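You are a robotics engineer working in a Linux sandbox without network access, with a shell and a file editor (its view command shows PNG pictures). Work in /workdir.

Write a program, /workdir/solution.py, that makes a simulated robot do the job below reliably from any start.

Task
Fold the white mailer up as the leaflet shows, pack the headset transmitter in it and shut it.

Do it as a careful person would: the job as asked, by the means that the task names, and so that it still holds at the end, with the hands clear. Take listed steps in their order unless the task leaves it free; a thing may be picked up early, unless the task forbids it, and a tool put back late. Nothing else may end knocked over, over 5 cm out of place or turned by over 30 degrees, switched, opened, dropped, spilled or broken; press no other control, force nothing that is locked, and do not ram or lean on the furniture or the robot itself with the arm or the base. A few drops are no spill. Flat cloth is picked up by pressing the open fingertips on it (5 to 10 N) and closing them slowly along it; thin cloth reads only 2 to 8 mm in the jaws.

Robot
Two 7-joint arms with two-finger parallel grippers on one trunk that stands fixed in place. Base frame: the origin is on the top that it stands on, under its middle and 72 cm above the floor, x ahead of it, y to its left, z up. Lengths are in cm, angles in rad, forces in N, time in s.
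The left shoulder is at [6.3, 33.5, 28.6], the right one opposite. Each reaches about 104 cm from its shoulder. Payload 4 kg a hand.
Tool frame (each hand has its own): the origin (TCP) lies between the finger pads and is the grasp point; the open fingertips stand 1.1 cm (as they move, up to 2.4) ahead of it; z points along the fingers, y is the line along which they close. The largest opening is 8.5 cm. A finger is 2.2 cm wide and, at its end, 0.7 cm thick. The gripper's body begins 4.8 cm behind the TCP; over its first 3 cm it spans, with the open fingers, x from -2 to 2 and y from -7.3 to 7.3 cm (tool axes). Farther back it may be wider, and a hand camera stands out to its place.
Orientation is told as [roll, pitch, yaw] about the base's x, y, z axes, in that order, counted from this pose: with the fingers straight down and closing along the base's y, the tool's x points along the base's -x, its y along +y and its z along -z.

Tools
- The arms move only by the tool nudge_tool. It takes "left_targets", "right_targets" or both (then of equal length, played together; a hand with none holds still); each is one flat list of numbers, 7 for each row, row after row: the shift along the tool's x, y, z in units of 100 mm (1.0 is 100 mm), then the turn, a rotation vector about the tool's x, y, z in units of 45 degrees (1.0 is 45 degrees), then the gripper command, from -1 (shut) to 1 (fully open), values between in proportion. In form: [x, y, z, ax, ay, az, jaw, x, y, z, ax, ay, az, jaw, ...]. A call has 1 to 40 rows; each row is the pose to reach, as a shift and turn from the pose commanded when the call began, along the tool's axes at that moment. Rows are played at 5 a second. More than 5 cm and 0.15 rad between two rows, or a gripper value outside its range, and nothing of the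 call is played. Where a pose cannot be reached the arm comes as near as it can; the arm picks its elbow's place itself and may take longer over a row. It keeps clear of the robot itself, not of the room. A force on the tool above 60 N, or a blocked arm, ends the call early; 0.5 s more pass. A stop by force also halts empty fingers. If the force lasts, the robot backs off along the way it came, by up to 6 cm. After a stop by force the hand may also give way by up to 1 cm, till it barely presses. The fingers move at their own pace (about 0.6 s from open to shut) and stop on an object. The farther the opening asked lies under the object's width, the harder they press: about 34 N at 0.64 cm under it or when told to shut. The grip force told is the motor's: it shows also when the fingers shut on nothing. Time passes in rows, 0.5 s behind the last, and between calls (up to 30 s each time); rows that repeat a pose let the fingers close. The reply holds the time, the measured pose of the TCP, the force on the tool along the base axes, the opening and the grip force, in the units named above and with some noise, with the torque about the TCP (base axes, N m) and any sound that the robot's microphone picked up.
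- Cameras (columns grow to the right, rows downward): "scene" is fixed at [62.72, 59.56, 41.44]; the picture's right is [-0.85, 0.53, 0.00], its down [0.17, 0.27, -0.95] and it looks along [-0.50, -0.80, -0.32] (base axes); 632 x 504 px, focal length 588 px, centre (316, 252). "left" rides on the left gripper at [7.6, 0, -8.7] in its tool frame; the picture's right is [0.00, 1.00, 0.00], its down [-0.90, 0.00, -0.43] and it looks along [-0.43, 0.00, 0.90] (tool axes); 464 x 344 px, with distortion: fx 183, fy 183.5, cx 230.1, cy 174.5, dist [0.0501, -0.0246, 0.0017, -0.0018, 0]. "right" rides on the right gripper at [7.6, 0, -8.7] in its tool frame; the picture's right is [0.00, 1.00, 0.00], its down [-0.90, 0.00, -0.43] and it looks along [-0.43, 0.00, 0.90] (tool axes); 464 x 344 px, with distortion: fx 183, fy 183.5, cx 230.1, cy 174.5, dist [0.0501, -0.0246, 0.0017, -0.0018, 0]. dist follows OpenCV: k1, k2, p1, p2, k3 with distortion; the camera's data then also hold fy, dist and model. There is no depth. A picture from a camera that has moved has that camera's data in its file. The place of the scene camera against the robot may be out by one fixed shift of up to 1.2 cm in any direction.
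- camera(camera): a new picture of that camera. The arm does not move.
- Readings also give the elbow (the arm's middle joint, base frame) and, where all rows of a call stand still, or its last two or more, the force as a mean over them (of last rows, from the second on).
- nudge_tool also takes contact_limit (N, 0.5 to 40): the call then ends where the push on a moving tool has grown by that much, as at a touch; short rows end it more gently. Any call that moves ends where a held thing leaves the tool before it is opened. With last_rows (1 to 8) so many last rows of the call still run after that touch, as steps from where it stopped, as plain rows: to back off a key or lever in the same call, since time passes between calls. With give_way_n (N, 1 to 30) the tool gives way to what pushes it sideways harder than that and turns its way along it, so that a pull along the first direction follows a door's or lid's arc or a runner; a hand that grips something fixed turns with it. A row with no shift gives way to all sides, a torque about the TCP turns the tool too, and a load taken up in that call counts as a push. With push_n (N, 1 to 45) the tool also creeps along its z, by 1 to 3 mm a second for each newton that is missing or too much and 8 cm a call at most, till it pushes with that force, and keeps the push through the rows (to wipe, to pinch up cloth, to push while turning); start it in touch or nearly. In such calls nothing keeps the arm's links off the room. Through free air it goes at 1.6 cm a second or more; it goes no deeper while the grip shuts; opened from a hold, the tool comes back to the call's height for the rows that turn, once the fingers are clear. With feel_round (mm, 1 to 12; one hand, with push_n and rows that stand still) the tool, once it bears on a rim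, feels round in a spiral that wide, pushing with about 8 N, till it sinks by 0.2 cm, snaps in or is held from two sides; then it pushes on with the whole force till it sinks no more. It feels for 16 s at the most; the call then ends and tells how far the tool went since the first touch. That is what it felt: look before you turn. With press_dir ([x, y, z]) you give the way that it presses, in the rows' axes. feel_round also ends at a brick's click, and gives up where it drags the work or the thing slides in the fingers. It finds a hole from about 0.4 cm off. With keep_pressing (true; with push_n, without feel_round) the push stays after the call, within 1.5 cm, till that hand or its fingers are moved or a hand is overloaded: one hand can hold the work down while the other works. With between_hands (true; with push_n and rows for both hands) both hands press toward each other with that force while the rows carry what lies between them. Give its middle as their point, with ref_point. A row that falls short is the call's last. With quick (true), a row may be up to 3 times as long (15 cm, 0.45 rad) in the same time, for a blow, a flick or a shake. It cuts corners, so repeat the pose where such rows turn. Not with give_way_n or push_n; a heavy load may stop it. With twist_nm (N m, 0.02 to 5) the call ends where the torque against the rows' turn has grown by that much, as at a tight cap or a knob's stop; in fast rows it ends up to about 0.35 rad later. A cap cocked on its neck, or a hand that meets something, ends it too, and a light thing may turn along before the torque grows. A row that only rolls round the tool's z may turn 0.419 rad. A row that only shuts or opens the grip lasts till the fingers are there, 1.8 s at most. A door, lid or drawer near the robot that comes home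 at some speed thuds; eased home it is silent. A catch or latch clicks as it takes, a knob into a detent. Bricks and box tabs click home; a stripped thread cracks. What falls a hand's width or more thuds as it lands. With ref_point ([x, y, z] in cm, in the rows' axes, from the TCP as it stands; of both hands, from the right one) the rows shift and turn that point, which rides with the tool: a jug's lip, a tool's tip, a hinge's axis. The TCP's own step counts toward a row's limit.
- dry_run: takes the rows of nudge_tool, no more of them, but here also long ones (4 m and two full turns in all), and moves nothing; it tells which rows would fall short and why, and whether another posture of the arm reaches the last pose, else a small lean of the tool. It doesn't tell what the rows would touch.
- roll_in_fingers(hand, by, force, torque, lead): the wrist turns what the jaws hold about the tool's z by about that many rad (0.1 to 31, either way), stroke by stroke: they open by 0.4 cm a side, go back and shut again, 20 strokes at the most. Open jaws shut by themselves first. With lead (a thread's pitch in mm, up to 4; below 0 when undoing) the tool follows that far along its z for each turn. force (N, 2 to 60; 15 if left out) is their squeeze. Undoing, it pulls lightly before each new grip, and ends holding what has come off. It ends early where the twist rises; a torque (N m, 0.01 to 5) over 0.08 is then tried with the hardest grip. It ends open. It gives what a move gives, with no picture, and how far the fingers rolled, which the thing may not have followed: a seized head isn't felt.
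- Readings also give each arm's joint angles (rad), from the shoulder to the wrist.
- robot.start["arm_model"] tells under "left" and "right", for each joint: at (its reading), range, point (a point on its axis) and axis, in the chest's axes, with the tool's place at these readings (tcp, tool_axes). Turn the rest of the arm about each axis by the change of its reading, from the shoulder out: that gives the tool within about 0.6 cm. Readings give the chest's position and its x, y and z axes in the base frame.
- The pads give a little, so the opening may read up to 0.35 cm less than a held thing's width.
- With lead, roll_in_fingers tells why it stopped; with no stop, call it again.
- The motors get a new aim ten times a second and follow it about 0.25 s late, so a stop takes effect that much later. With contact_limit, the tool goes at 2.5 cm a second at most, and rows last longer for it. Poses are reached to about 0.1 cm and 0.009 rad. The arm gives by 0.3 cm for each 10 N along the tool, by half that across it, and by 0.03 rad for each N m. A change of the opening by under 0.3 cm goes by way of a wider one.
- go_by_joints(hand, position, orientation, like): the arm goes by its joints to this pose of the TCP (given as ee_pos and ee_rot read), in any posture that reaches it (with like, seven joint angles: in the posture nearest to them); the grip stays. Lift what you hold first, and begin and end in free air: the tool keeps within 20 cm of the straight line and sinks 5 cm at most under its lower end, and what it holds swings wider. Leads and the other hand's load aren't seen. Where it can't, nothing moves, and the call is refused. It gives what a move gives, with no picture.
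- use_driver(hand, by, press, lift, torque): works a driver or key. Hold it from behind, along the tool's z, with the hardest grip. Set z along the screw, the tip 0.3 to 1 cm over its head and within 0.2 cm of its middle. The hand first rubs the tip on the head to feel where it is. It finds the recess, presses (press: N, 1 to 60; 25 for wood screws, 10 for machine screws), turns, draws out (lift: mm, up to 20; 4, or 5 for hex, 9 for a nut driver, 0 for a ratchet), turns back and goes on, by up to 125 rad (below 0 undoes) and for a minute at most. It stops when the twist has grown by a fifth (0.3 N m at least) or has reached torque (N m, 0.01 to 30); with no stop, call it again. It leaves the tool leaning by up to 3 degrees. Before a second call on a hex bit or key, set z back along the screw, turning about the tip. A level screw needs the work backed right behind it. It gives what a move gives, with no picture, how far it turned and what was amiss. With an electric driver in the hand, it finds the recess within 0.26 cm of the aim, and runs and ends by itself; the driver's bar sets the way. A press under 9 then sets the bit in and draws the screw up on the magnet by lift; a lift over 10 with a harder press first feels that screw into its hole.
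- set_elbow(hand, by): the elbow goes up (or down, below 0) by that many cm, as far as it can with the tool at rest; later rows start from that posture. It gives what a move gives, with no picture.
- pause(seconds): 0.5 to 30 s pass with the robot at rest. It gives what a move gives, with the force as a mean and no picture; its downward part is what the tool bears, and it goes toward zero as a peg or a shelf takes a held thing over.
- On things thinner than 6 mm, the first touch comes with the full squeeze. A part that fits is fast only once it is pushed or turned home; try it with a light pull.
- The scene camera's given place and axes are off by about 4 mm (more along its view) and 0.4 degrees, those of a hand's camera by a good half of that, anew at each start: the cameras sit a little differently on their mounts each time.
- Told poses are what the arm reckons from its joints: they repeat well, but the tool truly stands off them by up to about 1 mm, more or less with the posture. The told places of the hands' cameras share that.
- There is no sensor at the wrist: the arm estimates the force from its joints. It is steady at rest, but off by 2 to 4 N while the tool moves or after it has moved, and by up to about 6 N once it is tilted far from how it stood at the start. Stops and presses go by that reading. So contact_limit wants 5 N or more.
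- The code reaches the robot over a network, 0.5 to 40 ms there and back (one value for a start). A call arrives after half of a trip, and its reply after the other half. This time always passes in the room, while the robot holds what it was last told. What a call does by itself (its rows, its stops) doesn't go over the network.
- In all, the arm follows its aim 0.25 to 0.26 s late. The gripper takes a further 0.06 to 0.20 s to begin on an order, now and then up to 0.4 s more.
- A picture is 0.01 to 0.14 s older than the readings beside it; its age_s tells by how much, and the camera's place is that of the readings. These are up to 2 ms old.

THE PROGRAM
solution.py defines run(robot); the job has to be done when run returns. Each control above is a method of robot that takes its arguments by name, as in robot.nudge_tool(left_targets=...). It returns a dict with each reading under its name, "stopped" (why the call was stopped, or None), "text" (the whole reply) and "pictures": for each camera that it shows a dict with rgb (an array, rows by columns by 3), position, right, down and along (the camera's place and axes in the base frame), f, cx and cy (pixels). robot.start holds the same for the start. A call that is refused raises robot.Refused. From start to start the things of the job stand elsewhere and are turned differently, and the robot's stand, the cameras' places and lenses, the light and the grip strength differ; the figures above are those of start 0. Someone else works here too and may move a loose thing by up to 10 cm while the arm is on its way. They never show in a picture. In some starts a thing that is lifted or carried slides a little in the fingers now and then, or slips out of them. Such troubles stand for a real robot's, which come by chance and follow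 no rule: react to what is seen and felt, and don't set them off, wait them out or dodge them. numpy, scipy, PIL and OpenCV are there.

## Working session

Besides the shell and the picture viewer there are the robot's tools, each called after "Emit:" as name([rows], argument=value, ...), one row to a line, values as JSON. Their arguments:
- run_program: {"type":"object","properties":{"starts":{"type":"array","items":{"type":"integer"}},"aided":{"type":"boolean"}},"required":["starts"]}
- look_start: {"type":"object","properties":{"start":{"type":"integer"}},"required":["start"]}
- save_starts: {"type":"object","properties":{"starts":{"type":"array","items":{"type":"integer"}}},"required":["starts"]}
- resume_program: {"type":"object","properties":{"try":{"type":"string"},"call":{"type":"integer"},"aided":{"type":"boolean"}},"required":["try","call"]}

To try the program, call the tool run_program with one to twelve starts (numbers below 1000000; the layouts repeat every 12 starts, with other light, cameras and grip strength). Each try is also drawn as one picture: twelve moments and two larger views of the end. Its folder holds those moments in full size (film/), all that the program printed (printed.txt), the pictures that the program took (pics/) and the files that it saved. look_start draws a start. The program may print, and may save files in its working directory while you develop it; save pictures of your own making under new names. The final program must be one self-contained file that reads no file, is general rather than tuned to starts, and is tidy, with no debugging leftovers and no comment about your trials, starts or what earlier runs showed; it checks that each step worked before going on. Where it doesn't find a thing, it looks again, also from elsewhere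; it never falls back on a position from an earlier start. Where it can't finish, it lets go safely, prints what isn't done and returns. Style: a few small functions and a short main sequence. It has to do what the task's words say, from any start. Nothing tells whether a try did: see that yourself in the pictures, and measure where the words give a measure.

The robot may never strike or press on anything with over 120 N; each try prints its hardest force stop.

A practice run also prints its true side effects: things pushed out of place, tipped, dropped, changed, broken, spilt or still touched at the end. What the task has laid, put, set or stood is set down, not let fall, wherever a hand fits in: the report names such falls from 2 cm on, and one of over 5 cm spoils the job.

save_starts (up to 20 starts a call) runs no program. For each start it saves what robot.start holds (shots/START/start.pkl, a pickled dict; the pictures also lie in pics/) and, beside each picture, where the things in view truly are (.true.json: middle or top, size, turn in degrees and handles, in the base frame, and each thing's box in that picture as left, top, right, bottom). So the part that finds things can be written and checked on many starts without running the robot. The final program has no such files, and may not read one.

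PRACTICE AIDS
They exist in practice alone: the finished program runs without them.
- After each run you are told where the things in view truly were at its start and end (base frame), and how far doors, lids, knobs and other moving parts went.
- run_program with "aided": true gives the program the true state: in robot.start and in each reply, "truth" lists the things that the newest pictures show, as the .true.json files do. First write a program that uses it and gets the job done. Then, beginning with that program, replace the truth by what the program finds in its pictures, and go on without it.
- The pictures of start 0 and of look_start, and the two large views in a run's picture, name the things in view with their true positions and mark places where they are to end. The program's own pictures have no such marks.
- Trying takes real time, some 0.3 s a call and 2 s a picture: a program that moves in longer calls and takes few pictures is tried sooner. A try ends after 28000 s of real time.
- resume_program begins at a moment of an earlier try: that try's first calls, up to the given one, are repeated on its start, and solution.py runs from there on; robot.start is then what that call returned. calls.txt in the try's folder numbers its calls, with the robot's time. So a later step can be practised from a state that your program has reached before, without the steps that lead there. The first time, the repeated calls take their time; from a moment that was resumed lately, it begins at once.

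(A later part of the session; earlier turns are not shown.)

Emit:
run_program(starts=[44,47,48,49,50,51,52,53,54,55,56,57], aided=true)

```text
start 44: the program ran to its end; ended at 58 s after 36 calls; force stops 0; side effects: none; picture: runs/036_start44/film.png
truly, at the start (base frame, cm): white mailer middle [18.9, 6.0, 0.2], turned 76.0 degrees; headset transmitter middle [16.9, -28.5, 1.2], turned -76.0 degrees; white mailer inside top [18.5, 6.1, 0.3], turned 76.0 degrees; white mailer right front ear middle [28.9, 14.0, 0.2], turned to -0.0 degrees (shut 90.0, open 0.0); white mailer front wall middle [26.4, 4.1, 0.2], turned to 0.0 degrees (shut 90.0, open 0.0); white mailer right outer wall middle [21.6, 16.6, 0.2], turned to -0.0 degrees (shut 90.0, open 0.0); white mailer right wall top middle [22.3, 19.4, 0.2], turned to 0.0 degrees (shut 90.0, open 0.0); white mailer left front ear middle [23.8, -5.8, 0.2], turned to -0.0 degrees (shut 90.0, open 0.0); white mailer right inner wall middle [23.0, 22.1, 0.2], turned to 0.0 degrees (shut 90.0, open 0.0); white mailer left outer wall middle [16.2, -4.6, 0.2], turned to -0.0 degrees (shut 90.0, open 0.0); white mailer right back ear middle [14.0, 17.8, 0.2], turned to 0.0 degrees (shut 90.0, open 0.0); white mailer left wall top middle [15.5, -7.3, 0.2], turned to 0.0 degrees (shut 90.0, open 0.0); white mailer back wall middle [11.3, 7.9, 0.2], turned to -0.0 degrees (shut 90.0, open 0.0)
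truly, at the end (base frame, cm): white mailer middle [18.9, 6.0, 0.2], turned 76.0 degrees; headset transmitter middle [24.5, 5.0, 1.5], turned -90.0 degrees; white mailer inside top [18.5, 6.1, 0.3], turned 76.0 degrees; white mailer front wall middle [26.4, 4.1, 0.2], turned to 0.0 degrees (shut 90.0, open 0.0); white mailer right front ear middle [28.9, 14.0, 0.2], turned to 0.0 degrees (shut 90.0, open 0.0); white mailer left front ear middle [23.8, -5.8, 0.2], turned to 0.0 degrees (shut 90.0, open 0.0); white mailer right outer wall middle [21.6, 16.6, 0.2], turned to 0.0 degrees (shut 90.0, open 0.0); white mailer right wall top middle [22.3, 19.3, 0.2], turned to -0.0 degrees (shut 90.0, open 0.0); white mailer left outer wall middle [16.2, -4.6, 0.2], turned to 0.0 degrees (shut 90.0, open 0.0); white mailer back wall middle [11.3, 7.9, 0.2], turned to -0.0 degrees (shut 90.0, open 0.0); white mailer right inner wall middle [23.0, 22.1, 0.2], turned to -0.0 degrees (shut 90.0, open 0.0); white mailer left wall top middle [15.5, -7.4, 0.2], turned to -0.1 degrees (shut 90.0, open 0.0); white mailer right back ear middle [14.0, 17.8, 0.2], turned to 0.0 degrees (shut 90.0, open 0.0); white mailer left inner wall middle [14.8, -10.1, 0.2], turned to 0.1 degrees (shut 90.0, open 0.0); white mailer left back ear middle [9.0, -2.0, 0.2], turned to -0.0 degrees (shut 90.0, open 0.0); white mailer lid middle [4.0, 9.8, 0.2], turned to 0.0 degrees (shut 90.0, open 0.0)
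truly, parts that move: white mailer right front ear turns from 90 (shut) to 0 (open) degrees: -0 at the start, -0 to -0 on the way, 0 at the end; white mailer front wall turns from 90 (shut) to 0 (open) degrees: 0 at the start, 0 to 0 on the way, 0 at the end; white mailer right outer wall turns from 90 (shut) to 0 (open) degrees: -0 at the start, -0 to -0 on the way, 0 at the end; white mailer right wall top turns from 90 (shut) to 0 (open) degrees: 0 at the start, 0 to 0 on the way, -0 at the end; white mailer left front ear turns from 90 (shut) to 0 (open) degrees: -0 at the start, -0 to -0 on the way, 0 at the end; white mailer right inner wall turns from 90 (shut) to 0 (open) degrees: 0 at the start, 0 to 0 on the way, -0 at the end; white mailer left outer wall turns from 90 (shut) to 0 (open) degrees: -0 at the start, -0.1 to -0 on the way, 0 at the end; white mailer right back ear turns from 90 (shut) to 0 (open) degrees: 0 at the start, 0 to 0 on the way, 0 at the end

start 47: the program ran to its end; ended at 54 s after 34 calls; force stops 0; side effects: none; picture: runs/036_start47/film.png
truly, at the start (base frame, cm): white mailer middle [18.1, -4.2, 0.2], turned 117.0 degrees; headset transmitter middle [16.3, -29.8, 1.2], turned 178.0 degrees; white mailer inside top [17.7, -4.4, 0.3], turned 117.0 degrees; white mailer left inner wall middle [25.7, -19.0, 0.2], turned to 0.0 degrees (shut 90.0, open 0.0); white mailer left front ear middle [29.6, -9.8, 0.2], turned to -0.0 degrees (shut 90.0, open 0.0); white mailer left wall top middle [24.4, -16.5, 0.2], turned to 0.0 degrees (shut 90.0, open 0.0); white mailer left back ear middle [15.9, -16.8, 0.2], turned to 0.0 degrees (shut 90.0, open 0.0); white mailer left outer wall middle [23.1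, -13.9, 0.2], turned to -0.0 degrees (shut 90.0, open 0.0); white mailer front wall middle [25.0, -0.6, 0.2], turned to 0.0 degrees (shut 90.0, open 0.0); white mailer left lid wing middle [8.4, -19.3, 0.2], turned to 0.0 degrees (shut 90.0, open 0.0); white mailer right front ear middle [20.2, 8.4, 0.2], turned to -0.0 degrees (shut 90.0, open 0.0); white mailer back wall middle [11.1, -7.7, 0.2], turned to -0.0 degrees (shut 90.0, open 0.0); white mailer lid middle [4.3, -11.2, 0.2], turned to -0.0 degrees (shut 90.0, open 0.0); white mailer tuck flap middle [-2.1, -14.5, 0.2], turned to -0.0 degrees (shut 90.0, open 0.0); white mailer right outer wall middle [13.1, 5.5, 0.2], turned to -0.0 degrees (shut 90.0, open 0.0)
truly, at the end (base frame, cm): white mailer middle [18.1, -4.2, 0.2], turned 117.0 degrees; headset transmitter middle [24.5, 5.1, 1.5], turned -90.0 degrees; white mailer inside top [17.7, -4.4, 0.3], turned 117.0 degrees; white mailer front wall middle [25.0, -0.6, 0.2], turned to 0.0 degrees (shut 90.0, open 0.0); white mailer right front ear middle [20.2, 8.5, 0.2], turned to -0.0 degrees (shut 90.0, open 0.0); white mailer left front ear middle [29.6, -9.8, 0.2], turned to 0.1 degrees (shut 90.0, open 0.0); white mailer right outer wall middle [13.1, 5.5, 0.2], turned to 0.0 degrees (shut 90.0, open 0.0); white mailer right wall top middle [11.8, 8.1, 0.2], turned to 0.0 degrees (shut 90.0, open 0.0); white mailer right inner wall middle [10.5, 10.6, 0.2], turned to 0.0 degrees (shut 90.0, open 0.0); white mailer left outer wall middle [23.1, -13.9, 0.2], turned to 0.0 degrees (shut 90.0, open 0.0); white mailer back wall middle [11.1, -7.7, 0.2], turned to -0.0 degrees (shut 90.0, open 0.0); white mailer left wall top middle [24.4, -16.4, 0.2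], turned to 0.3 degrees (shut 90.0, open 0.0); white mailer right back ear middle [6.6, 1.5, 0.2], turned to 0.0 degrees (shut 90.0, open 0.0); white mailer left inner wall middle [25.7, -19.0, 0.2], turned to -0.0 degrees (shut 90.0, open 0.0); white mailer left back ear middle [15.9, -16.8, 0.2], turned to 0.1 degrees (shut 90.0, open 0.0); cap electrode middle [16.8, 41.8, 1.8], turned 90.0 degrees
truly, parts that move: white mailer left inner wall turns from 90 (shut) to 0 (open) degrees: 0 at the start, 0 to 0 on the way, -0 at the end; white mailer left front ear turns from 90 (shut) to 0 (open) degrees: -0 at the start, -0 to 0.1 on the way, 0.1 at the end; white mailer left wall top turns from 90 (shut) to 0 (open) degrees: 0 at the start, 0 to 0.3 on the way, 0.3 at the end; white mailer left back ear turns from 90 (shut) to 0 (open) degrees: 0 at the start, 0 to 0.1 on the way, 0.1 at the end; white mailer left outer wall turns from 90 (shut) to 0 (open) degrees: -0 at the start, -0 to -0 on the way, 0 at the end; white mailer front wall turns from 90 (shut) to 0 (open) degrees: 0 at the start, 0 to 0.1 on the way, 0 at the end; white mailer left lid wing turns from 90 (shut) to 0 (open) degrees: 0 at the start, 0 to 0 on the way, -0 at the end; white mailer right front ear turns from 90 (shut) to 0 (open) degrees: -0 at the start, -0 to -0 on the way, -0 at the end

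start 48: the program ran to its end; ended at 57 s after 34 calls; force stops 0; side effects: none; picture: runs/036_start48/film.png
truly, at the start (base frame, cm): white mailer middle [21.2, -1.5, 0.2], turned 98.0 degrees; headset transmitter middle [23.2, -35.9, 1.2], turned 133.0 degrees; white mailer inside top [20.9, -1.5, 0.3], turned 98.0 degrees; white mailer front wall middle [28.9, -0.4, 0.2], turned to 0.0 degrees (shut 90.0, open 0.0); white mailer left front ear middle [30.3, -10.6, 0.2], turned to -0.0 degrees (shut 90.0, open 0.0); white mailer right front ear middle [27.4, 9.8, 0.2], turned to -0.0 degrees (shut 90.0, open 0.0); white mailer left outer wall middle [22.8, -12.3, 0.2], turned to -0.0 degrees (shut 90.0, open 0.0); white mailer left wall top middle [23.2, -15.1, 0.2], turned to 0.0 degrees (shut 90.0, open 0.0); white mailer left inner wall middle [23.6, -17.9, 0.2], turned to 0.0 degrees (shut 90.0, open 0.0); white mailer right outer wall middle [19.7, 9.3, 0.2], turned to -0.0 degrees (shut 90.0, open 0.0); white mailer right wall top middle [19.3, 12.2, 0.2], turned to 0.0 degrees (shut 90.0, open 0.0); white mailer back wall middle [13.5, -2.6, 0.2], turned to -0.0 degrees (shut 90.0, open 0.0); white mailer left back ear middle [15.1, -12.7, 0.2], turned to 0.0 degrees (shut 90.0, open 0.0); white mailer right inner wall middle [18.9, 15.0, 0.2], turned to 0.0 degrees (shut 90.0, open 0.0); white mailer right back ear middle [12.2, 7.6, 0.2], turned to 0.0 degrees (shut 90.0, open 0.0); white mailer lid middle [6.0, -3.6, 0.2], turned to -0.0 degrees (shut 90.0, open 0.0)
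truly, at the end (base frame, cm): white mailer middle [21.2, -1.5, 0.2], turned 98.0 degrees; headset transmitter middle [24.5, 4.8, 1.5], turned -90.0 degrees; white mailer inside top [20.9, -1.5, 0.3], turned 98.0 degrees; white mailer right front ear middle [27.4, 9.8, 0.2], turned to -0.0 degrees (shut 90.0, open 0.0); white mailer front wall middle [28.9, -0.4, 0.2], turned to 0.1 degrees (shut 90.0, open 0.0); white mailer right outer wall middle [19.7, 9.3, 0.2], turned to 0.0 degrees (shut 90.0, open 0.0); white mailer right wall top middle [19.3, 12.2, 0.2], turned to 0.0 degrees (shut 90.0, open 0.0); white mailer right inner wall middle [18.9, 15.0, 0.2], turned to 0.0 degrees (shut 90.0, open 0.0); white mailer left front ear middle [30.3, -10.6, 0.2], turned to 0.1 degrees (shut 90.0, open 0.0); white mailer right back ear middle [12.2, 7.6, 0.2], turned to -0.0 degrees (shut 90.0, open 0.0); white mailer back wall middle [13.5, -2.6, 0.2], turned to -0.0 degrees (shut 90.0, open 0.0); white mailer left outer wall middle [22.8, -12.3, 0.2], turned to -0.0 degrees (shut 90.0, open 0.0); white mailer left wall top middle [23.2, -15.1, 0.2], turned to 0.0 degrees (shut 90.0, open 0.0); white mailer left back ear middle [15.1, -12.7, 0.2], turned to 0.1 degrees (shut 90.0, open 0.0); white mailer left inner wall middle [23.6, -17.9, 0.2], turned to -0.0 degrees (shut 90.0, open 0.0); white mailer right lid wing middle [4.6, 5.3, 0.2], turned to -0.0 degrees (shut 90.0, open 0.0)
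truly, parts that move: white mailer front wall turns from 90 (shut) to 0 (open) degrees: 0 at the start, 0 to 0.1 on the way, 0.1 at the end; white mailer left front ear turns from 90 (shut) to 0 (open) degrees: -0 at the start, -0 to 0.1 on the way, 0.1 at the end; white mailer right front ear turns from 90 (shut) to 0 (open) degrees: -0 at the start, -0 to -0 on the way, -0 at the end; white mailer left outer wall turns from 90 (shut) to 0 (open) degrees: -0 at the start, -0 to -0 on the way, -0 at the end; white mailer left wall top turns from 90 (shut) to 0 (open) degrees: 0 at the start, 0 to 0 on the way, 0 at the end; white mailer left inner wall turns from 90 (shut) to 0 (open) degrees: 0 at the start, 0 to 0 on the way, -0 at the end; white mailer right outer wall turns from 90 (shut) to 0 (open) degrees: -0 at the start, -0 to -0 on the way, 0 at the end; white mailer right wall top turns from 90 (shut) to 0 (open) degrees: 0 at the start, 0 to 0 on the way, 0 at the end

start 49: the program ran to its end; ended at 51 s after 34 calls; force stops 0; side effects: none; picture: runs/036_start49/film.png
truly, at the start (base frame, cm): white mailer middle [17.0, 0.8, 0.2], turned 96.0 degrees; headset transmitter middle [17.5, -33.5, 1.2], turned -142.0 degrees; white mailer inside top [16.6, 0.7, 0.3], turned 96.0 degrees; white mailer left front ear middle [25.7, -8.6, 0.2], turned to -0.0 degrees (shut 90.0, open 0.0); white mailer front wall middle [24.7, 1.7, 0.2], turned to 0.0 degrees (shut 90.0, open 0.0); white mailer left outer wall middle [18.2, -10.0, 0.2], turned to -0.0 degrees (shut 90.0, open 0.0); white mailer left wall top middle [18.5, -12.9, 0.2], turned to 0.0 degrees (shut 90.0, open 0.0); white mailer right front ear middle [23.4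, 11.8, 0.2], turned to -0.0 degrees (shut 90.0, open 0.0); white mailer left inner wall middle [18.8, -15.7, 0.2], turned to 0.0 degrees (shut 90.0, open 0.0); white mailer right outer wall middle [15.7, 11.6, 0.2], turned to -0.0 degrees (shut 90.0, open 0.0); white mailer left back ear middle [10.5, -10.3, 0.2], turned to 0.0 degrees (shut 90.0, open 0.0); white mailer back wall middle [9.2, -0.1, 0.2], turned to -0.0 degrees (shut 90.0, open 0.0); white mailer right wall top middle [15.4, 14.5, 0.2], turned to 0.0 degrees (shut 90.0, open 0.0); white mailer right inner wall middle [15.1, 17.3, 0.2], turned to 0.0 degrees (shut 90.0, open 0.0); white mailer right back ear middle [8.2, 10.1, 0.2], turned to 0.0 degrees (shut 90.0, open 0.0); white mailer left lid wing middle [2.5, -9.9, 0.2], turned to 0.0 degrees (shut 90.0, open 0.0)
truly, at the end (base frame, cm): white mailer middle [17.0, 0.8, 0.2], turned 96.0 degrees; headset transmitter middle [24.5, 4.8, 1.5], turned -90.0 degrees; white mailer inside top [16.6, 0.7, 0.3], turned 96.0 degrees; white mailer front wall middle [24.7, 1.6, 0.2], turned to 0.0 degrees (shut 90.0, open 0.0); white mailer right front ear middle [23.4, 11.8, 0.2], turned to 0.0 degrees (shut 90.0, open 0.0); white mailer left front ear middle [25.7, -8.6, 0.2], turned to 0.2 degrees (shut 90.0, open 0.0); white mailer right outer wall middle [15.7, 11.6, 0.2], turned to 0.0 degrees (shut 90.0, open 0.0); white mailer right wall top middle [15.4, 14.5, 0.2], turned to -0.0 degrees (shut 90.0, open 0.0); white mailer right inner wall middle [15.1, 17.3, 0.2], turned to -0.0 degrees (shut 90.0, open 0.0); white mailer left outer wall middle [18.2, -10.1, 0.2], turned to 0.2 degrees (shut 90.0, open 0.0); white mailer back wall middle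 [9.2, -0.1, 0.2], turned to -0.0 degrees (shut 90.0, open 0.0); white mailer left wall top middle [18.5, -12.9, 0.2], turned to 0.0 degrees (shut 90.0, open 0.0); white mailer right back ear middle [8.2, 10.1, 0.2], turned to 0.0 degrees (shut 90.0, open 0.0); white mailer left inner wall middle [18.8, -15.7, 0.2], turned to 0.0 degrees (shut 90.0, open 0.0); white mailer left back ear middle [10.5, -10.3, 0.2], turned to 0.0 degrees (shut 90.0, open 0.0); white mailer lid middle [1.6, -0.9, 0.2], turned to -0.0 degrees (shut 90.0, open 0.0)
truly, parts that move: white mailer left front ear turns from 90 (shut) to 0 (open) degrees: -0 at the start, -0.1 to 0.2 on the way, 0.2 at the end; white mailer front wall turns from 90 (shut) to 0 (open) degrees: 0 at the start, 0 to 0 on the way, 0 at the end; white mailer left outer wall turns from 90 (shut) to 0 (open) degrees: -0 at the start, -0.1 to 0.2 on the way, 0.2 at the end; white mailer left wall top turns from 90 (shut) to 0 (open) degrees: 0 at the start, 0 to 0 on the way, 0 at the end; white mailer right front ear turns from 90 (shut) to 0 (open) degrees: -0 at the start, -0 to -0 on the way, 0 at the end; white mailer left inner wall turns from 90 (shut) to 0 (open) degrees: 0 at the start, 0 to 0.1 on the way, 0 at the end; white mailer right outer wall turns from 90 (shut) to 0 (open) degrees: -0 at the start, -0 to -0 on the way, 0 at the end; white mailer left back ear turns from 90 (shut) to 0 (open) degrees: 0 at the start, 0 to 0 on the way, 0 at the end

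start 50: the program ran to its end; ended at 105 s after 75 calls; force stops 0; side effects: none; picture: runs/036_start50/film.png
truly, at the start (base frame, cm): white mailer middle [14.5, -3.6, 0.2], turned 67.0 degrees; headset transmitter middle [17.6, -33.8, 1.2], turned -89.0 degrees; white mailer inside top [14.2, -3.5, 0.3], turned 67.0 degrees; white mailer right front ear middle [25.6, 2.9, 0.2], turned to -0.0 degrees (shut 90.0, open 0.0); white mailer front wall middle [21.7, -6.6, 0.2], turned to 0.0 degrees (shut 90.0, open 0.0); white mailer right outer wall middle [18.7, 6.4, 0.2], turned to -0.0 degrees (shut 90.0, open 0.0); white mailer left front ear middle [17.7, -16.1, 0.2], turned to -0.0 degrees (shut 90.0, open 0.0); white mailer right wall top middle [19.8, 9.1, 0.2], turned to 0.0 degrees (shut 90.0, open 0.0); white mailer right inner wall middle [20.9, 11.7, 0.2], turned to 0.0 degrees (shut 90.0, open 0.0); white mailer left outer wall middle [10.4, -13.7, 0.2], turned to -0.0 degrees (shut 90.0, open 0.0); white mailer right back ear middle [11.4, 8.8, 0.2], turned to 0.0 degrees (shut 90.0, open 0.0); white mailer left wall top middle [9.2, -16.4, 0.2], turned to 0.0 degrees (shut 90.0, open 0.0); white mailer back wall middle [7.3, -0.6, 0.2], turned to -0.0 degrees (shut 90.0, open 0.0); white mailer left inner wall middle [8.2, -19.0, 0.2], turned to 0.0 degrees (shut 90.0, open 0.0); white mailer left back ear middle [3.5, -10.2, 0.2], turned to 0.0 degrees (shut 90.0, open 0.0)
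truly, at the end (base frame, cm): white mailer middle [14.5, -3.6, 0.2], turned 67.0 degrees; headset transmitter middle [17.6, -33.8, 1.2], turned -89.0 degrees; white mailer left front ear middle [17.7, -16.1, 0.2], turned to -0.0 degrees (shut 90.0, open 0.0); white mailer left inner wall middle [8.2, -19.0, 0.2], turned to 0.0 degrees (shut 90.0, open 0.0); white mailer left outer wall middle [10.4, -13.7, 0.2], turned to -0.0 degrees (shut 90.0, open 0.0); white mailer front wall middle [21.7, -6.6, 0.2], turned to 0.0 degrees (shut 90.0, open 0.0); white mailer right inner wall middle [20.9, 11.7, 0.2], turned to 0.0 degrees (shut 90.0, open 0.0); white mailer right wall top middle [19.8, 9.1, 0.2], turned to 0.0 degrees (shut 90.0, open 0.0); white mailer right front ear middle [25.6, 2.9, 0.2], turned to -0.0 degrees (shut 90.0, open 0.0); white mailer right outer wall middle [18.7, 6.4, 0.2], turned to -0.0 degrees (shut 90.0, open 0.0)
truly, parts that move: white mailer right front ear turns from 90 (shut) to 0 (open) degrees: -0 at the start, -0 to -0 on the way, -0 at the end; white mailer front wall turns from 90 (shut) to 0 (open) degrees: 0 at the start, 0 to 0 on the way, 0 at the end; white mailer right outer wall turns from 90 (shut) to 0 (open) degrees: -0 at the start, -0 to -0 on the way, -0 at the end; white mailer left front ear turns from 90 (shut) to 0 (open) degrees: -0 at the start, -0 to -0 on the way, -0 at the end; white mailer right wall top turns from 90 (shut) to 0 (open) degrees: 0 at the start, 0 to 0 on the way, 0 at the end; white mailer right inner wall turns from 90 (shut) to 0 (open) degrees: 0 at the start, 0 to 0 on the way, 0 at the end; white mailer left outer wall turns from 90 (shut) to 0 (open) degrees: -0 at the start,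 -0 to -0 on the way, -0 at the end; white mailer right back ear turns from 90 (shut) to 0 (open) degrees: 0 at the start, 0 to 0 on the way, 0 at the end
Could not pack the transmitter: the transmitter was moved
Could not pack the transmitter: the transmitter was moved
Could not pack the transmitter: the transmitter was moved
Could not pack the transmitter: the transmitter was moved
Could not pack the transmitter: the transmitter was moved
GAVE UP

start 51: the program ran to its end; ended at 56 s after 34 calls; force stops 0; side effects: none; picture: runs/036_start51/film.png
truly, at the start (base frame, cm): white mailer middle [16.2, -5.4, 0.2], turned 100.0 degrees; headset transmitter middle [20.7, -36.7, 1.2], turned -54.0 degrees; white mailer inside top [15.8, -5.5, 0.3], turned 100.0 degrees; white mailer left inner wall middle [19.0, -21.8, 0.2], turned to 0.0 degrees (shut 90.0, open 0.0); white mailer left wall top middle [18.6, -19.0, 0.2], turned to 0.0 degrees (shut 90.0, open 0.0); white mailer left front ear middle [25.5, -14.2, 0.2], turned to -0.0 degrees (shut 90.0, open 0.0); white mailer left outer wall middle [18.1, -16.1, 0.2], turned to -0.0 degrees (shut 90.0, open 0.0); white mailer front wall middle [23.8, -4.1, 0.2], turned to 0.0 degrees (shut 90.0, open 0.0); white mailer left back ear middle [10.4, -16.8, 0.2], turned to 0.0 degrees (shut 90.0, open 0.0); white mailer right front ear middle [22.0, 6.0, 0.2], turned to -0.0 degrees (shut 90.0, open 0.0)
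truly, at the end (base frame, cm): white mailer middle [16.2, -5.4, 0.2], turned 100.0 degrees; headset transmitter middle [24.4, 5.4, 1.5], turned 90.0 degrees; white mailer inside top [15.8, -5.4, 0.3], turned 100.0 degrees; white mailer right front ear middle [21.9, 6.1, 0.2], turned to -0.0 degrees (shut 90.0, open 0.0); white mailer front wall middle [23.8, -4.0, 0.2], turned to -0.0 degrees (shut 90.0, open 0.0); white mailer right outer wall middle [14.3, 5.4, 0.2], turned to 0.1 degrees (shut 90.0, open 0.0); white mailer right wall top middle [13.8, 8.2, 0.2], turned to -0.0 degrees (shut 90.0, open 0.0); white mailer right inner wall middle [13.3, 11.0, 0.2], turned to -0.0 degrees (shut 90.0, open 0.0); white mailer left front ear middle [25.5, -14.1, 0.2], turned to 0.0 degrees (shut 90.0, open 0.0); white mailer right back ear middle [6.8, 3.4, 0.2], turned to -0.0 degrees (shut 90.0, open 0.0); white mailer back wall middle [8.5, -6.7, 0.2], turned to -0.0 degrees (shut 90.0, open 0.0); white mailer left outer wall middle [18.1, -16.1, 0.2], turned to 0.0 degrees (shut 90.0, open 0.0); white mailer left wall top middle [18.6, -18.9, 0.2], turned to -0.0 degrees (shut 90.0, open 0.0); white mailer left back ear middle [10.4, -16.8, 0.2], turned to 0.0 degrees (shut 90.0, open 0.0); white mailer left inner wall middle [19.1, -21.7, 0.2], turned to -0.0 degrees (shut 90.0, open 0.0); white mailer lid middle [1.0, -8.0, 0.2], turned to -0.0 degrees (shut 90.0, open 0.0)
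truly, parts that move: white mailer left inner wall turns from 90 (shut) to 0 (open) degrees: 0 at the start, 0 to 0 on the way, -0 at the end; white mailer left wall top turns from 90 (shut) to 0 (open) degrees: 0 at the start, 0 to 0 on the way, -0 at the end; white mailer left front ear turns from 90 (shut) to 0 (open) degrees: -0 at the start, -0 to 0.1 on the way, 0 at the end; white mailer left outer wall turns from 90 (shut) to 0 (open) degrees: -0 at the start, -0 to 0.1 on the way, 0 at the end; white mailer front wall turns from 90 (shut) to 0 (open) degrees: 0 at the start, 0 to 0.1 on the way, -0 at the end; white mailer left back ear turns from 90 (shut) to 0 (open) degrees: 0 at the start, 0 to 0 on the way, 0 at the end; white mailer right front ear turns from 90 (shut) to 0 (open) degrees: -0 at the start, -0 to -0 on the way, -0 at the end; white mailer right inner wall turns from 90 (shut) to 0 (open) degrees: 0 at the start, 0 to 0 on the way, -0 at the end

start 52: the program ran to its end; ended at 52 s after 34 calls; force stops 0; side effects: none; picture: runs/036_start52/film.png
truly, at the start (base frame, cm): white mailer middle [19.5, -6.4, 0.2], turned 114.0 degrees; headset transmitter middle [21.3, -31.1, 1.2], turned 177.0 degrees; white mailer inside top [19.1, -6.5, 0.3], turned 114.0 degrees; white mailer left front ear middle [30.7, -12.6, 0.2], turned to -0.0 degrees (shut 90.0, open 0.0); white mailer front wall middle [26.5, -3.2, 0.2], turned to 0.0 degrees (shut 90.0, open 0.0); white mailer left wall top middle [25.1, -19.0, 0.2], turned to 0.0 degrees (shut 90.0, open 0.0); white mailer left outer wall middle [23.9, -16.3, 0.2], turned to -0.0 degrees (shut 90.0, open 0.0); white mailer left inner wall middle [26.3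, -21.5, 0.2], turned to 0.0 degrees (shut 90.0, open 0.0); white mailer right front ear middle [22.2, 6.1, 0.2], turned to -0.0 degrees (shut 90.0, open 0.0); white mailer left back ear middle [16.7, -18.9, 0.2], turned to 0.0 degrees (shut 90.0, open 0.0); white mailer right outer wall middle [15.0, 3.6, 0.2], turned to -0.0 degrees (shut 90.0, open 0.0); white mailer back wall middle [12.3, -9.6, 0.2], turned to -0.0 degrees (shut 90.0, open 0.0)
truly, at the end (base frame, cm): white mailer middle [19.5, -6.4, 0.2], turned 114.0 degrees; headset transmitter middle [24.6, 4.8, 1.5], turned -91.0 degrees; white mailer inside top [19.1, -6.5, 0.3], turned 114.0 degrees; white mailer right front ear middle [22.2, 6.1, 0.2], turned to -0.0 degrees (shut 90.0, open 0.0); white mailer front wall middle [26.5, -3.2, 0.2], turned to -0.1 degrees (shut 90.0, open 0.0); white mailer right outer wall middle [15.0, 3.6, 0.2], turned to 0.0 degrees (shut 90.0, open 0.0); white mailer right wall top middle [13.8, 6.2, 0.2], turned to -0.0 degrees (shut 90.0, open 0.0); white mailer right inner wall middle [12.6, 8.8, 0.2], turned to -0.0 degrees (shut 90.0, open 0.0); white mailer left front ear middle [30.7, -12.6, 0.2], turned to 0.1 degrees (shut 90.0, open 0.0); white mailer right back ear middle [8.3, -0.2, 0.2], turned to 0.0 degrees (shut 90.0, open 0.0); white mailer back wall middle [12.3, -9.6, 0.2], turned to 0.0 degrees (shut 90.0, open 0.0); white mailer left outer wall middle [23.9, -16.3, 0.2], turned to 0.0 degrees (shut 90.0, open 0.0); white mailer left wall top middle [25.1, -18.9, 0.2], turned to 0.0 degrees (shut 90.0, open 0.0); white mailer left back ear middle [16.7, -18.9, 0.2], turned to 0.1 degrees (shut 90.0, open 0.0); white mailer left inner wall middle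 [26.3, -21.5, 0.2], turned to -0.0 degrees (shut 90.0, open 0.0); white mailer right lid wing middle [1.6, -4.5, 0.2], turned to -0.0 degrees (shut 90.0, open 0.0)
truly, parts that move: white mailer left front ear turns from 90 (shut) to 0 (open) degrees: -0 at the start, -0 to 0.1 on the way, 0.1 at the end; white mailer front wall turns from 90 (shut) to 0 (open) degrees: 0 at the start, -0.1 to 0.1 on the way, -0.1 at the end; white mailer left wall top turns from 90 (shut) to 0 (open) degrees: 0 at the start, 0 to 0 on the way, 0 at the end; white mailer left outer wall turns from 90 (shut) to 0 (open) degrees: -0 at the start, -0 to 0.1 on the way, 0 at the end; white mailer left inner wall turns from 90 (shut) to 0 (open) degrees: 0 at the start, 0 to 0 on the way, -0 at the end; white mailer right front ear turns from 90 (shut) to 0 (open) degrees: -0 at the start, -0 to -0 on the way, -0 at the end; white mailer left back ear turns from 90 (shut) to 0 (open) degrees: 0 at the start, 0 to 0.1 on the way, 0.1 at the end; white mailer right outer wall turns from 90 (shut) to 0 (open) degrees: -0 at the start, -0 to -0 on the way, 0 at the end

start 53: the program ran to its end; ended at 54 s after 34 calls; force stops 0; side effects: none; picture: runs/036_start53/film.png
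truly, at the start (base frame, cm): white mailer middle [17.4, -9.5, 0.2], turned 95.0 degrees; headset transmitter middle [16.7, -32.1, 1.2], turned -180.0 degrees; white mailer inside top [17.0, -9.5, 0.3], turned 95.0 degrees; white mailer left inner wall middle [19.0, -26.0, 0.2], turned to 0.0 degrees (shut 90.0, open 0.0); white mailer left wall top middle [18.7, -23.2, 0.2], turned to 0.0 degrees (shut 90.0, open 0.0); white mailer left front ear middle [26.0, -19.0, 0.2], turned to -0.0 degrees (shut 90.0, open 0.0); white mailer left outer wall middle [18.4, -20.4, 0.2], turned to -0.0 degrees (shut 90.0, open 0.0); white mailer left back ear middle [10.8, -20.5, 0.2], turned to 0.0 degrees (shut 90.0, open 0.0); white mailer front wall middle [25.1, -8.8, 0.2], turned to 0.0 degrees (shut 90.0, open 0.0); white mailer right front ear middle [24.1, 1.4, 0.2], turned to -0.0 degrees (shut 90.0, open 0.0); white mailer left lid wing middle [2.8, -20.0, 0.2], turned to 0.0 degrees (shut 90.0, open 0.0); white mailer back wall middle [9.6, -10.2, 0.2], turned to -0.0 degrees (shut 90.0, open 0.0)
truly, at the end (base frame, cm): white mailer middle [17.4, -9.5, 0.2], turned 95.0 degrees; headset transmitter middle [24.4, 5.2, 1.4], turned -91.0 degrees; white mailer right front ear middle [24.1, 1.4, 0.2], turned to -0.0 degrees (shut 90.0, open 0.0); white mailer right wall top middle [16.1, 4.2, 0.2], turned to -0.0 degrees (shut 90.0, open 0.0); white mailer right outer wall middle [16.4, 1.3, 0.2], turned to 0.0 degrees (shut 90.0, open 0.0); white mailer right inner wall middle [15.8, 7.0, 0.2], turned to -0.0 degrees (shut 90.0, open 0.0); white mailer front wall middle [25.1, -8.8, 0.2], turned to -0.0 degrees (shut 90.0, open 0.0); white mailer right back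 ear middle [8.8, 0.0, 0.2], turned to 0.0 degrees (shut 90.0, open 0.0); white mailer back wall middle [9.6, -10.2, 0.2], turned to -0.0 degrees (shut 90.0, open 0.0); white mailer left front ear middle [26.0, -19.0, 0.2], turned to 0.0 degrees (shut 90.0, open 0.0); white mailer left outer wall middle [18.4, -20.4, 0.2], turned to 0.0 degrees (shut 90.0, open 0.0); white mailer right lid wing middle [1.1, -2.0, 0.2], turned to -0.0 degrees (shut 90.0, open 0.0); white mailer left wall top middle [18.7, -23.2, 0.2], turned to -0.0 degrees (shut 90.0, open 0.0); white mailer lid middle [2.0, -11.0, 0.2], turned to -0.0 degrees (shut 90.0, open 0.0); white mailer left back ear middle [10.8, -20.5, 0.2], turned to 0.0 degrees (shut 90.0, open 0.0); white mailer left inner wall middle [19.0, -26.0, 0.2], turned to -0.0 degrees (shut 90.0, open 0.0)
truly, parts that move: white mailer left inner wall turns from 90 (shut) to 0 (open) degrees: 0 at the start, 0 to 0 on the way, -0 at the end; white mailer left wall top turns from 90 (shut) to 0 (open) degrees: 0 at the start, 0 to 0 on the way, -0 at the end; white mailer left front ear turns from 90 (shut) to 0 (open) degrees: -0 at the start, -0 to -0 on the way, 0 at the end; white mailer left outer wall turns from 90 (shut) to 0 (open) degrees: -0 at the start, -0 to -0 on the way, 0 at the end; white mailer left back ear turns from 90 (shut) to 0 (open) degrees: 0 at the start, 0 to 0 on the way, 0 at the end; white mailer front wall turns from 90 (shut) to 0 (open) degrees: 0 at the start, 0 to 0 on the way, -0 at the end; white mailer right front ear turns from 90 (shut) to 0 (open) degrees: -0 at the start, -0 to -0 on the way, -0 at the end; white mailer left lid wing turns from 90 (shut) to 0 (open) degrees: 0 at the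 start, 0 to 0 on the way, 0 at the end

start 54: the program ran to its end; ended at 87 s after 62 calls; force stops 0; side effects: none; picture: runs/036_start54/film.png
truly, at the start (base frame, cm): white mailer middle [13.2, 0.2, 0.2], turned 85.0 degrees; headset transmitter middle [17.8, -25.1, 1.2], turned 36.0 degrees; white mailer inside top [12.8, 0.2, 0.3], turned 85.0 degrees; white mailer front wall middle [21.0, -0.5, 0.2], turned to 0.0 degrees (shut 90.0, open 0.0); white mailer right front ear middle [21.8, 9.7, 0.2], turned to -0.0 degrees (shut 90.0, open 0.0); white mailer left front ear middle [19.9, -10.7, 0.2], turned to -0.0 degrees (shut 90.0, open 0.0); white mailer left inner wall middle [11.7, -16.3, 0.2], turned to 0.0 degrees (shut 90.0, open 0.0); white mailer left wall top middle [12.0, -13.5, 0.2], turned to 0.0 degrees (shut 90.0, open 0.0); white mailer left outer wall middle [12.2, -10.6, 0.2], turned to -0.0 degrees (shut 90.0, open 0.0); white mailer right outer wall middle [14.2, 11.1, 0.2], turned to -0.0 degrees (shut 90.0, open 0.0); white mailer right wall top middle [14.5, 13.9, 0.2], turned to 0.0 degrees (shut 90.0, open 0.0); white mailer right inner wall middle [14.8, 16.8, 0.2], turned to 0.0 degrees (shut 90.0, open 0.0)
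truly, at the end (base frame, cm): white mailer middle [13.2, 0.2, 0.2], turned 85.0 degrees; headset transmitter middle [24.6, 5.0, 1.5], turned 89.0 degrees; white mailer inside top [12.8, 0.2, 0.3], turned 85.0 degrees; white mailer right front ear middle [21.8, 9.7, 0.2], turned to -0.0 degrees (shut 90.0, open 0.0); white mailer front wall middle [21.0, -0.5, 0.2], turned to -0.3 degrees (shut 90.0, open 0.0); white mailer right outer wall middle [14.2, 11.1, 0.2], turned to -0.0 degrees (shut 90.0, open 0.0); white mailer right wall top middle [14.5, 13.9, 0.2], turned to -0.0 degrees (shut 90.0, open 0.0); white mailer left front ear middle [19.9, -10.7, 0.2], turned to -0.0 degrees (shut 90.0, open 0.0); white mailer right inner wall middle [14.8, 16.8, 0.2], turned to -0.0 degrees (shut 90.0, open 0.0); white mailer left outer wall middle [12.2, -10.6, 0.2], turned to 0.0 degrees (shut 90.0, open 0.0); white mailer right back ear middle [6.6, 11.1, 0.2], turned to -0.0 degrees (shut 90.0, open 0.0); white mailer back wall middle [5.4, 0.9, 0.2], turned to 0.0 degrees (shut 90.0, open 0.0); white mailer left wall top middle [12.0, -13.5, 0.2], turned to -0.0 degrees (shut 90.0, open 0.0); white mailer left inner wall middle [11.7, -16.3, 0.2], turned to -0.0 degrees (shut 90.0, open 0.0); white mailer left back ear middle [4.6, -9.3, 0.2], turned to 0.0 degrees (shut 90.0, open 0.0); white mailer right lid wing middle [-1.4, 10.6, 0.2], turned to 0.0 degrees (shut 90.0, open 0.0)
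truly, parts that move: white mailer front wall turns from 90 (shut) to 0 (open) degrees: 0 at the start, -0.3 to 0 on the way, -0.3 at the end; white mailer right front ear turns from 90 (shut) to 0 (open) degrees: -0 at the start, -0.1 to -0 on the way, -0 at the end; white mailer left front ear turns from 90 (shut) to 0 (open) degrees: -0 at the start, -0.2 to -0 on the way, -0 at the end; white mailer left inner wall turns from 90 (shut) to 0 (open) degrees: 0 at the start, 0 to 0 on the way, -0 at the end; white mailer left wall top turns from 90 (shut) to 0 (open) degrees: 0 at the start, 0 to 0 on the way, -0 at the end; white mailer left outer wall turns from 90 (shut) to 0 (open) degrees: -0 at the start, -0 to -0 on the way, 0 at the end; white mailer right outer wall turns from 90 (shut) to 0 (open) degrees: -0 at the start, -0 to -0 on the way, -0 at the end; white mailer right wall top turns from 90 (shut) to 0 (open) degrees: 0 at the start, 0 to 0 on the way, -0 at the end
Could not pack the transmitter: the transmitter was moved
Could not pack the transmitter: the transmitter was moved

start 55: the program ran to its end; ended at 54 s after 34 calls; force stops 0; side effects: none; picture: runs/036_start55/film.png
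truly, at the start (base frame, cm): white mailer middle [16.4, -8.0, 0.2], turned 83.0 degrees; headset transmitter middle [-0.4, -22.9, 1.2], turned 37.0 degrees; white mailer inside top [16.0, -7.9, 0.3], turned 83.0 degrees; white mailer left front ear middle [22.9, -19.1, 0.2], turned to -0.0 degrees (shut 90.0, open 0.0); white mailer left inner wall middle [14.5, -24.5, 0.2], turned to 0.0 degrees (shut 90.0, open 0.0); white mailer left wall top middle [14.8, -21.7, 0.2], turned to 0.0 degrees (shut 90.0, open 0.0); white mailer left outer wall middle [15.2, -18.8, 0.2], turned to -0.0 degrees (shut 90.0, open 0.0); white mailer front wall middle [24.2, -8.9, 0.2], turned to 0.0 degrees (shut 90.0, open 0.0); white mailer left back ear middle [7.6, -17.3, 0.2], turned to 0.0 degrees (shut 90.0, open 0.0); white mailer right front ear middle [25.3, 1.3, 0.2], turned to -0.0 degrees (shut 90.0, open 0.0); white mailer back wall middle [8.7, -7.1, 0.2], turned to -0.0 degrees (shut 90.0, open 0.0); white mailer left lid wing middle [0.0, -15.1, 0.2], turned to 0.0 degrees (shut 90.0, open 0.0); white mailer right outer wall middle [17.7, 2.9, 0.2], turned to -0.0 degrees (shut 90.0, open 0.0); white mailer right wall top middle [18.0, 5.7, 0.2], turned to 0.0 degrees (shut 90.0, open 0.0); white mailer lid middle [1.1, -6.2, 0.2], turned to -0.0 degrees (shut 90.0, open 0.0); white mailer right inner wall middle [18.4, 8.5, 0.2], turned to 0.0 degrees (shut 90.0, open 0.0)
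truly, at the end (base frame, cm): white mailer middle [16.4, -8.0, 0.2], turned 83.0 degrees; headset transmitter middle [23.6, 4.9, 1.5], turned 90.0 degrees; white mailer inside top [16.0, -7.9, 0.3], turned 83.0 degrees; white mailer right front ear middle [25.2, 1.4, 0.2], turned to -0.0 degrees (shut 90.0, open 0.0); white mailer right wall top middle [18.0, 5.7, 0.2], turned to 0.0 degrees (shut 90.0, open 0.0); white mailer right inner wall middle [18.4, 8.6, 0.2], turned to 0.0 degrees (shut 90.0, open 0.0); white mailer right outer wall middle [17.7, 2.9, 0.2], turned to -0.0 degrees (shut 90.0, open 0.0); white mailer front wall middle [24.2, -8.8, 0.2], turned to 0.0 degrees (shut 90.0, open 0.0); white mailer right back ear middle [10.0, 3.1, 0.2], turned to 0.0 degrees (shut 90.0, open 0.0); white mailer back wall middle [8.7, -7.1, 0.2], turned to 0.0 degrees (shut 90.0, open 0.0); white mailer left front ear middle [22.9, -19.0, 0.2], turned to 0.0 degrees (shut 90.0, open 0.0); white mailer right lid wing middle [2.0, 2.8, 0.2], turned to 0.0 degrees (shut 90.0, open 0.0); white mailer left outer wall middle [15.2, -18.8, 0.2], turned to 0.1 degrees (shut 90.0, open 0.0); white mailer lid middle [1.1, -6.2, 0.2], turned to -0.0 degrees (shut 90.0, open 0.0); white mailer left wall top middle [14.9, -21.6, 0.2], turned to -0.0 degrees (shut 90.0, open 0.0); white mailer left back ear middle [7.6, -17.3, 0.2], turned to 0.0 degrees (shut 90.0, open 0.0)
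truly, parts that move: white mailer left front ear turns from 90 (shut) to 0 (open) degrees: -0 at the start, -0 to -0 on the way, 0 at the end; white mailer left inner wall turns from 90 (shut) to 0 (open) degrees: 0 at the start, 0 to 0 on the way, -0 at the end; white mailer left wall top turns from 90 (shut) to 0 (open) degrees: 0 at the start, 0 to 0 on the way, -0 at the end; white mailer left outer wall turns from 90 (shut) to 0 (open) degrees: -0 at the start, -0 to 0.1 on the way, 0.1 at the end; white mailer front wall turns from 90 (shut) to 0 (open) degrees: 0 at the start, 0 to 0 on the way, 0 at the end; white mailer left back ear turns from 90 (shut) to 0 (open) degrees: 0 at the start, 0 to 0 on the way, 0 at the end; white mailer right front ear turns from 90 (shut) to 0 (open) degrees: -0 at the start, -0 to -0 on the way, -0 at the end; white mailer back wall turns from 90 (shut) to 0 (open) degrees: -0 at the start, -0 to -0 on the way, 0 at the end

start 56: the program ran to its end; ended at 56 s after 36 calls; force stops 0; side effects: none; picture: runs/036_start56/film.png
truly, at the start (base frame, cm): white mailer middle [18.9, 6.0, 0.2], turned 76.0 degrees; headset transmitter middle [16.9, -28.5, 1.2], turned -76.0 degrees; white mailer inside top [18.5, 6.1, 0.3], turned 76.0 degrees; white mailer right front ear middle [28.9, 14.0, 0.2], turned to -0.0 degrees (shut 90.0, open 0.0); white mailer front wall middle [26.4, 4.1, 0.2], turned to 0.0 degrees (shut 90.0, open 0.0); white mailer right outer wall middle [21.6, 16.6, 0.2], turned to -0.0 degrees (shut 90.0, open 0.0); white mailer right wall top middle [22.3, 19.4, 0.2], turned to 0.0 degrees (shut 90.0, open 0.0); white mailer right inner wall middle [23.0, 22.1, 0.2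], turned to 0.0 degrees (shut 90.0, open 0.0); white mailer left front ear middle [23.8, -5.8, 0.2], turned to -0.0 degrees (shut 90.0, open 0.0); white mailer left outer wall middle [16.2, -4.6, 0.2], turned to -0.0 degrees (shut 90.0, open 0.0); white mailer right back ear middle [14.0, 17.8, 0.2], turned to 0.0 degrees (shut 90.0, open 0.0); white mailer back wall middle [11.3, 7.9, 0.2], turned to -0.0 degrees (shut 90.0, open 0.0); white mailer left wall top middle [15.5, -7.3, 0.2], turned to 0.0 degrees (shut 90.0, open 0.0)
truly, at the end (base frame, cm): white mailer middle [18.9, 6.0, 0.2], turned 76.0 degrees; headset transmitter middle [24.5, 5.2, 1.5], turned -90.0 degrees; white mailer inside top [18.5, 6.1, 0.3], turned 76.0 degrees; white mailer front wall middle [26.4, 4.1, 0.2], turned to 0.0 degrees (shut 90.0, open 0.0); white mailer right front ear middle [28.9, 14.0, 0.2], turned to 0.0 degrees (shut 90.0, open 0.0); white mailer left front ear middle [23.8, -5.8, 0.2], turned to 0.0 degrees (shut 90.0, open 0.0); white mailer right outer wall middle [21.6, 16.6, 0.2], turned to 0.0 degrees (shut 90.0, open 0.0); white mailer left outer wall middle [16.2, -4.6, 0.2], turned to 0.0 degrees (shut 90.0, open 0.0); white mailer right wall top middle [22.3, 19.4, 0.2], turned to -0.0 degrees (shut 90.0, open 0.0); white mailer back wall middle [11.3, 7.9, 0.2], turned to 0.0 degrees (shut 90.0, open 0.0); white mailer left wall top middle [15.5, -7.3, 0.2], turned to -0.2 degrees (shut 90.0, open 0.0); white mailer right inner wall middle [23.0, 22.1, 0.2], turned to -0.0 degrees (shut 90.0, open 0.0); white mailer right back ear middle [14.0, 17.9, 0.2], turned to 0.0 degrees (shut 90.0, open 0.0); white mailer left inner wall middle [14.8, -10.1,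 0.2], turned to 0.2 degrees (shut 90.0, open 0.0); white mailer left back ear middle [8.9, -2.0, 0.2], turned to -0.0 degrees (shut 90.0, open 0.0); white mailer lid middle [4.0, 9.8, 0.2], turned to 0.0 degrees (shut 90.0, open 0.0)
truly, parts that move: white mailer right front ear turns from 90 (shut) to 0 (open) degrees: -0 at the start, -0 to -0 on the way, 0 at the end; white mailer front wall turns from 90 (shut) to 0 (open) degrees: 0 at the start, 0 to 0 on the way, 0 at the end; white mailer right outer wall turns from 90 (shut) to 0 (open) degrees: -0 at the start, -0 to -0 on the way, 0 at the end; white mailer right wall top turns from 90 (shut) to 0 (open) degrees: 0 at the start, 0 to 0 on the way, -0 at the end; white mailer right inner wall turns from 90 (shut) to 0 (open) degrees: 0 at the start, 0 to 0 on the way, -0 at the end; white mailer left front ear turns from 90 (shut) to 0 (open) degrees: -0 at the start, -0 to -0 on the way, 0 at the end; white mailer left outer wall turns from 90 (shut) to 0 (open) degrees: -0 at the start, -0.1 to -0 on the way, 0 at the end; white mailer right back ear turns from 90 (shut) to 0 (open) degrees: 0 at the start, 0 to 0 on the way, 0 at the end

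start 57: the program ran to its end; ended at 55 s after 34 calls; force stops 0; side effects: none; picture: runs/036_start57/film.png
truly, at the start (base frame, cm): white mailer middle [21.0, -10.4, 0.2], turned 100.0 degrees; headset transmitter middle [17.7, -35.4, 1.2], turned -111.0 degrees; white mailer inside top [20.6, -10.5, 0.3], turned 100.0 degrees; white mailer left inner wall middle [24.0, -26.7, 0.2], turned to 0.0 degrees (shut 90.0, open 0.0); white mailer right front ear middle [26.7, 1.1, 0.2], turned to -0.0 degrees (shut 90.0, open 0.0); white mailer front wall middle [28.7, -9.0, 0.2], turned to 0.0 degrees (shut 90.0, open 0.0); white mailer left wall top middle [23.5, -24.0, 0.2], turned to 0.0 degrees (shut 90.0, open 0.0); white mailer left outer wall middle [23.0, -21.1, 0.2], turned to -0.0 degrees (shut 90.0, open 0.0); white mailer left front ear middle [30.4, -19.1, 0.2], turned to -0.0 degrees (shut 90.0, open 0.0); white mailer left back ear middle [15.3, -21.9, 0.2], turned to 0.0 degrees (shut 90.0, open 0.0); white mailer right outer wall middle [19.1, 0.3, 0.2], turned to -0.0 degrees (shut 90.0, open 0.0); white mailer right wall top middle [18.5, 3.2, 0.2], turned to 0.0 degrees (shut 90.0, open 0.0); white mailer right inner wall middle [18.0, 5.9, 0.2], turned to 0.0 degrees (shut 90.0, open 0.0); white mailer left lid wing middle [7.4, -22.1, 0.2], turned to 0.0 degrees (shut 90.0, open 0.0); white mailer right back ear middle [11.6, -1.7, 0.2], turned to 0.0 degrees (shut 90.0, open 0.0); white mailer back wall middle [13.3, -11.8, 0.2], turned to -0.0 degrees (shut 90.0, open 0.0)
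truly, at the end (base frame, cm): white mailer middle [21.0, -10.4, 0.2], turned 100.0 degrees; headset transmitter middle [24.5, 5.3, 1.5], turned -90.0 degrees; white mailer inside top [20.6, -10.5, 0.3], turned 100.0 degrees; white mailer right front ear middle [26.7, 1.1, 0.2], turned to -0.0 degrees (shut 90.0, open 0.0); white mailer right wall top middle [18.5, 3.2, 0.2], turned to 0.0 degrees (shut 90.0, open 0.0); white mailer right inner wall middle [18.0, 5.9, 0.2], turned to 0.0 degrees (shut 90.0, open 0.0); white mailer right outer wall middle [19.1, 0.3, 0.2], turned to -0.0 degrees (shut 90.0, open 0.0); white mailer front wall middle [28.7, -9.0, 0.2], turned to -0.0 degrees (shut 90.0, open 0.0); white mailer right back ear middle [11.6, -1.7, 0.2], turned to 0.0 degrees (shut 90.0, open 0.0); white mailer back wall middle [13.3, -11.8, 0.2], turned to -0.0 degrees (shut 90.0, open 0.0); white mailer left front ear middle [30.4, -19.1, 0.2], turned to 0.1 degrees (shut 90.0, open 0.0); white mailer right lid wing middle [4.1, -4.3, 0.2], turned to -0.0 degrees (shut 90.0, open 0.0); white mailer left outer wall middle [23.0, -21.1, 0.2], turned to 0.2 degrees (shut 90.0, open 0.0); white mailer lid middle [5.8, -13.2, 0.2], turned to -0.0 degrees (shut 90.0, open 0.0); white mailer left wall top middle [23.5, -24.0, 0.2], turned to -0.0 degrees (shut 90.0, open 0.0); white mailer left back ear middle [15.3, -21.9, 0.2], turned to 0.0 degrees (shut 90.0, open 0.0)
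truly, parts that move: white mailer left inner wall turns from 90 (shut) to 0 (open) degrees: 0 at the start, 0 to 0 on the way, -0 at the end; white mailer right front ear turns from 90 (shut) to 0 (open) degrees: -0 at the start, -0 to -0 on the way, -0 at the end; white mailer front wall turns from 90 (shut) to 0 (open) degrees: 0 at the start, 0 to 0.1 on the way, -0 at the end; white mailer left wall top turns from 90 (shut) to 0 (open) degrees: 0 at the start, 0 to 0 on the way, -0 at the end; white mailer left outer wall turns from 90 (shut) to 0 (open) degrees: -0 at the start, -0 to 0.2 on the way, 0.2 at the end; white mailer left front ear turns from 90 (shut) to 0 (open) degrees: -0 at the start, -0 to 0.1 on the way, 0.1 at the end; white mailer left back ear turns from 90 (shut) to 0 (open) degrees: 0 at the start, 0 to 0 on the way, 0 at the end; white mailer right outer wall turns from 90 (shut) to 0 (open) degrees: -0 at the start, -0 to -0 on the way, -0 at the end
```

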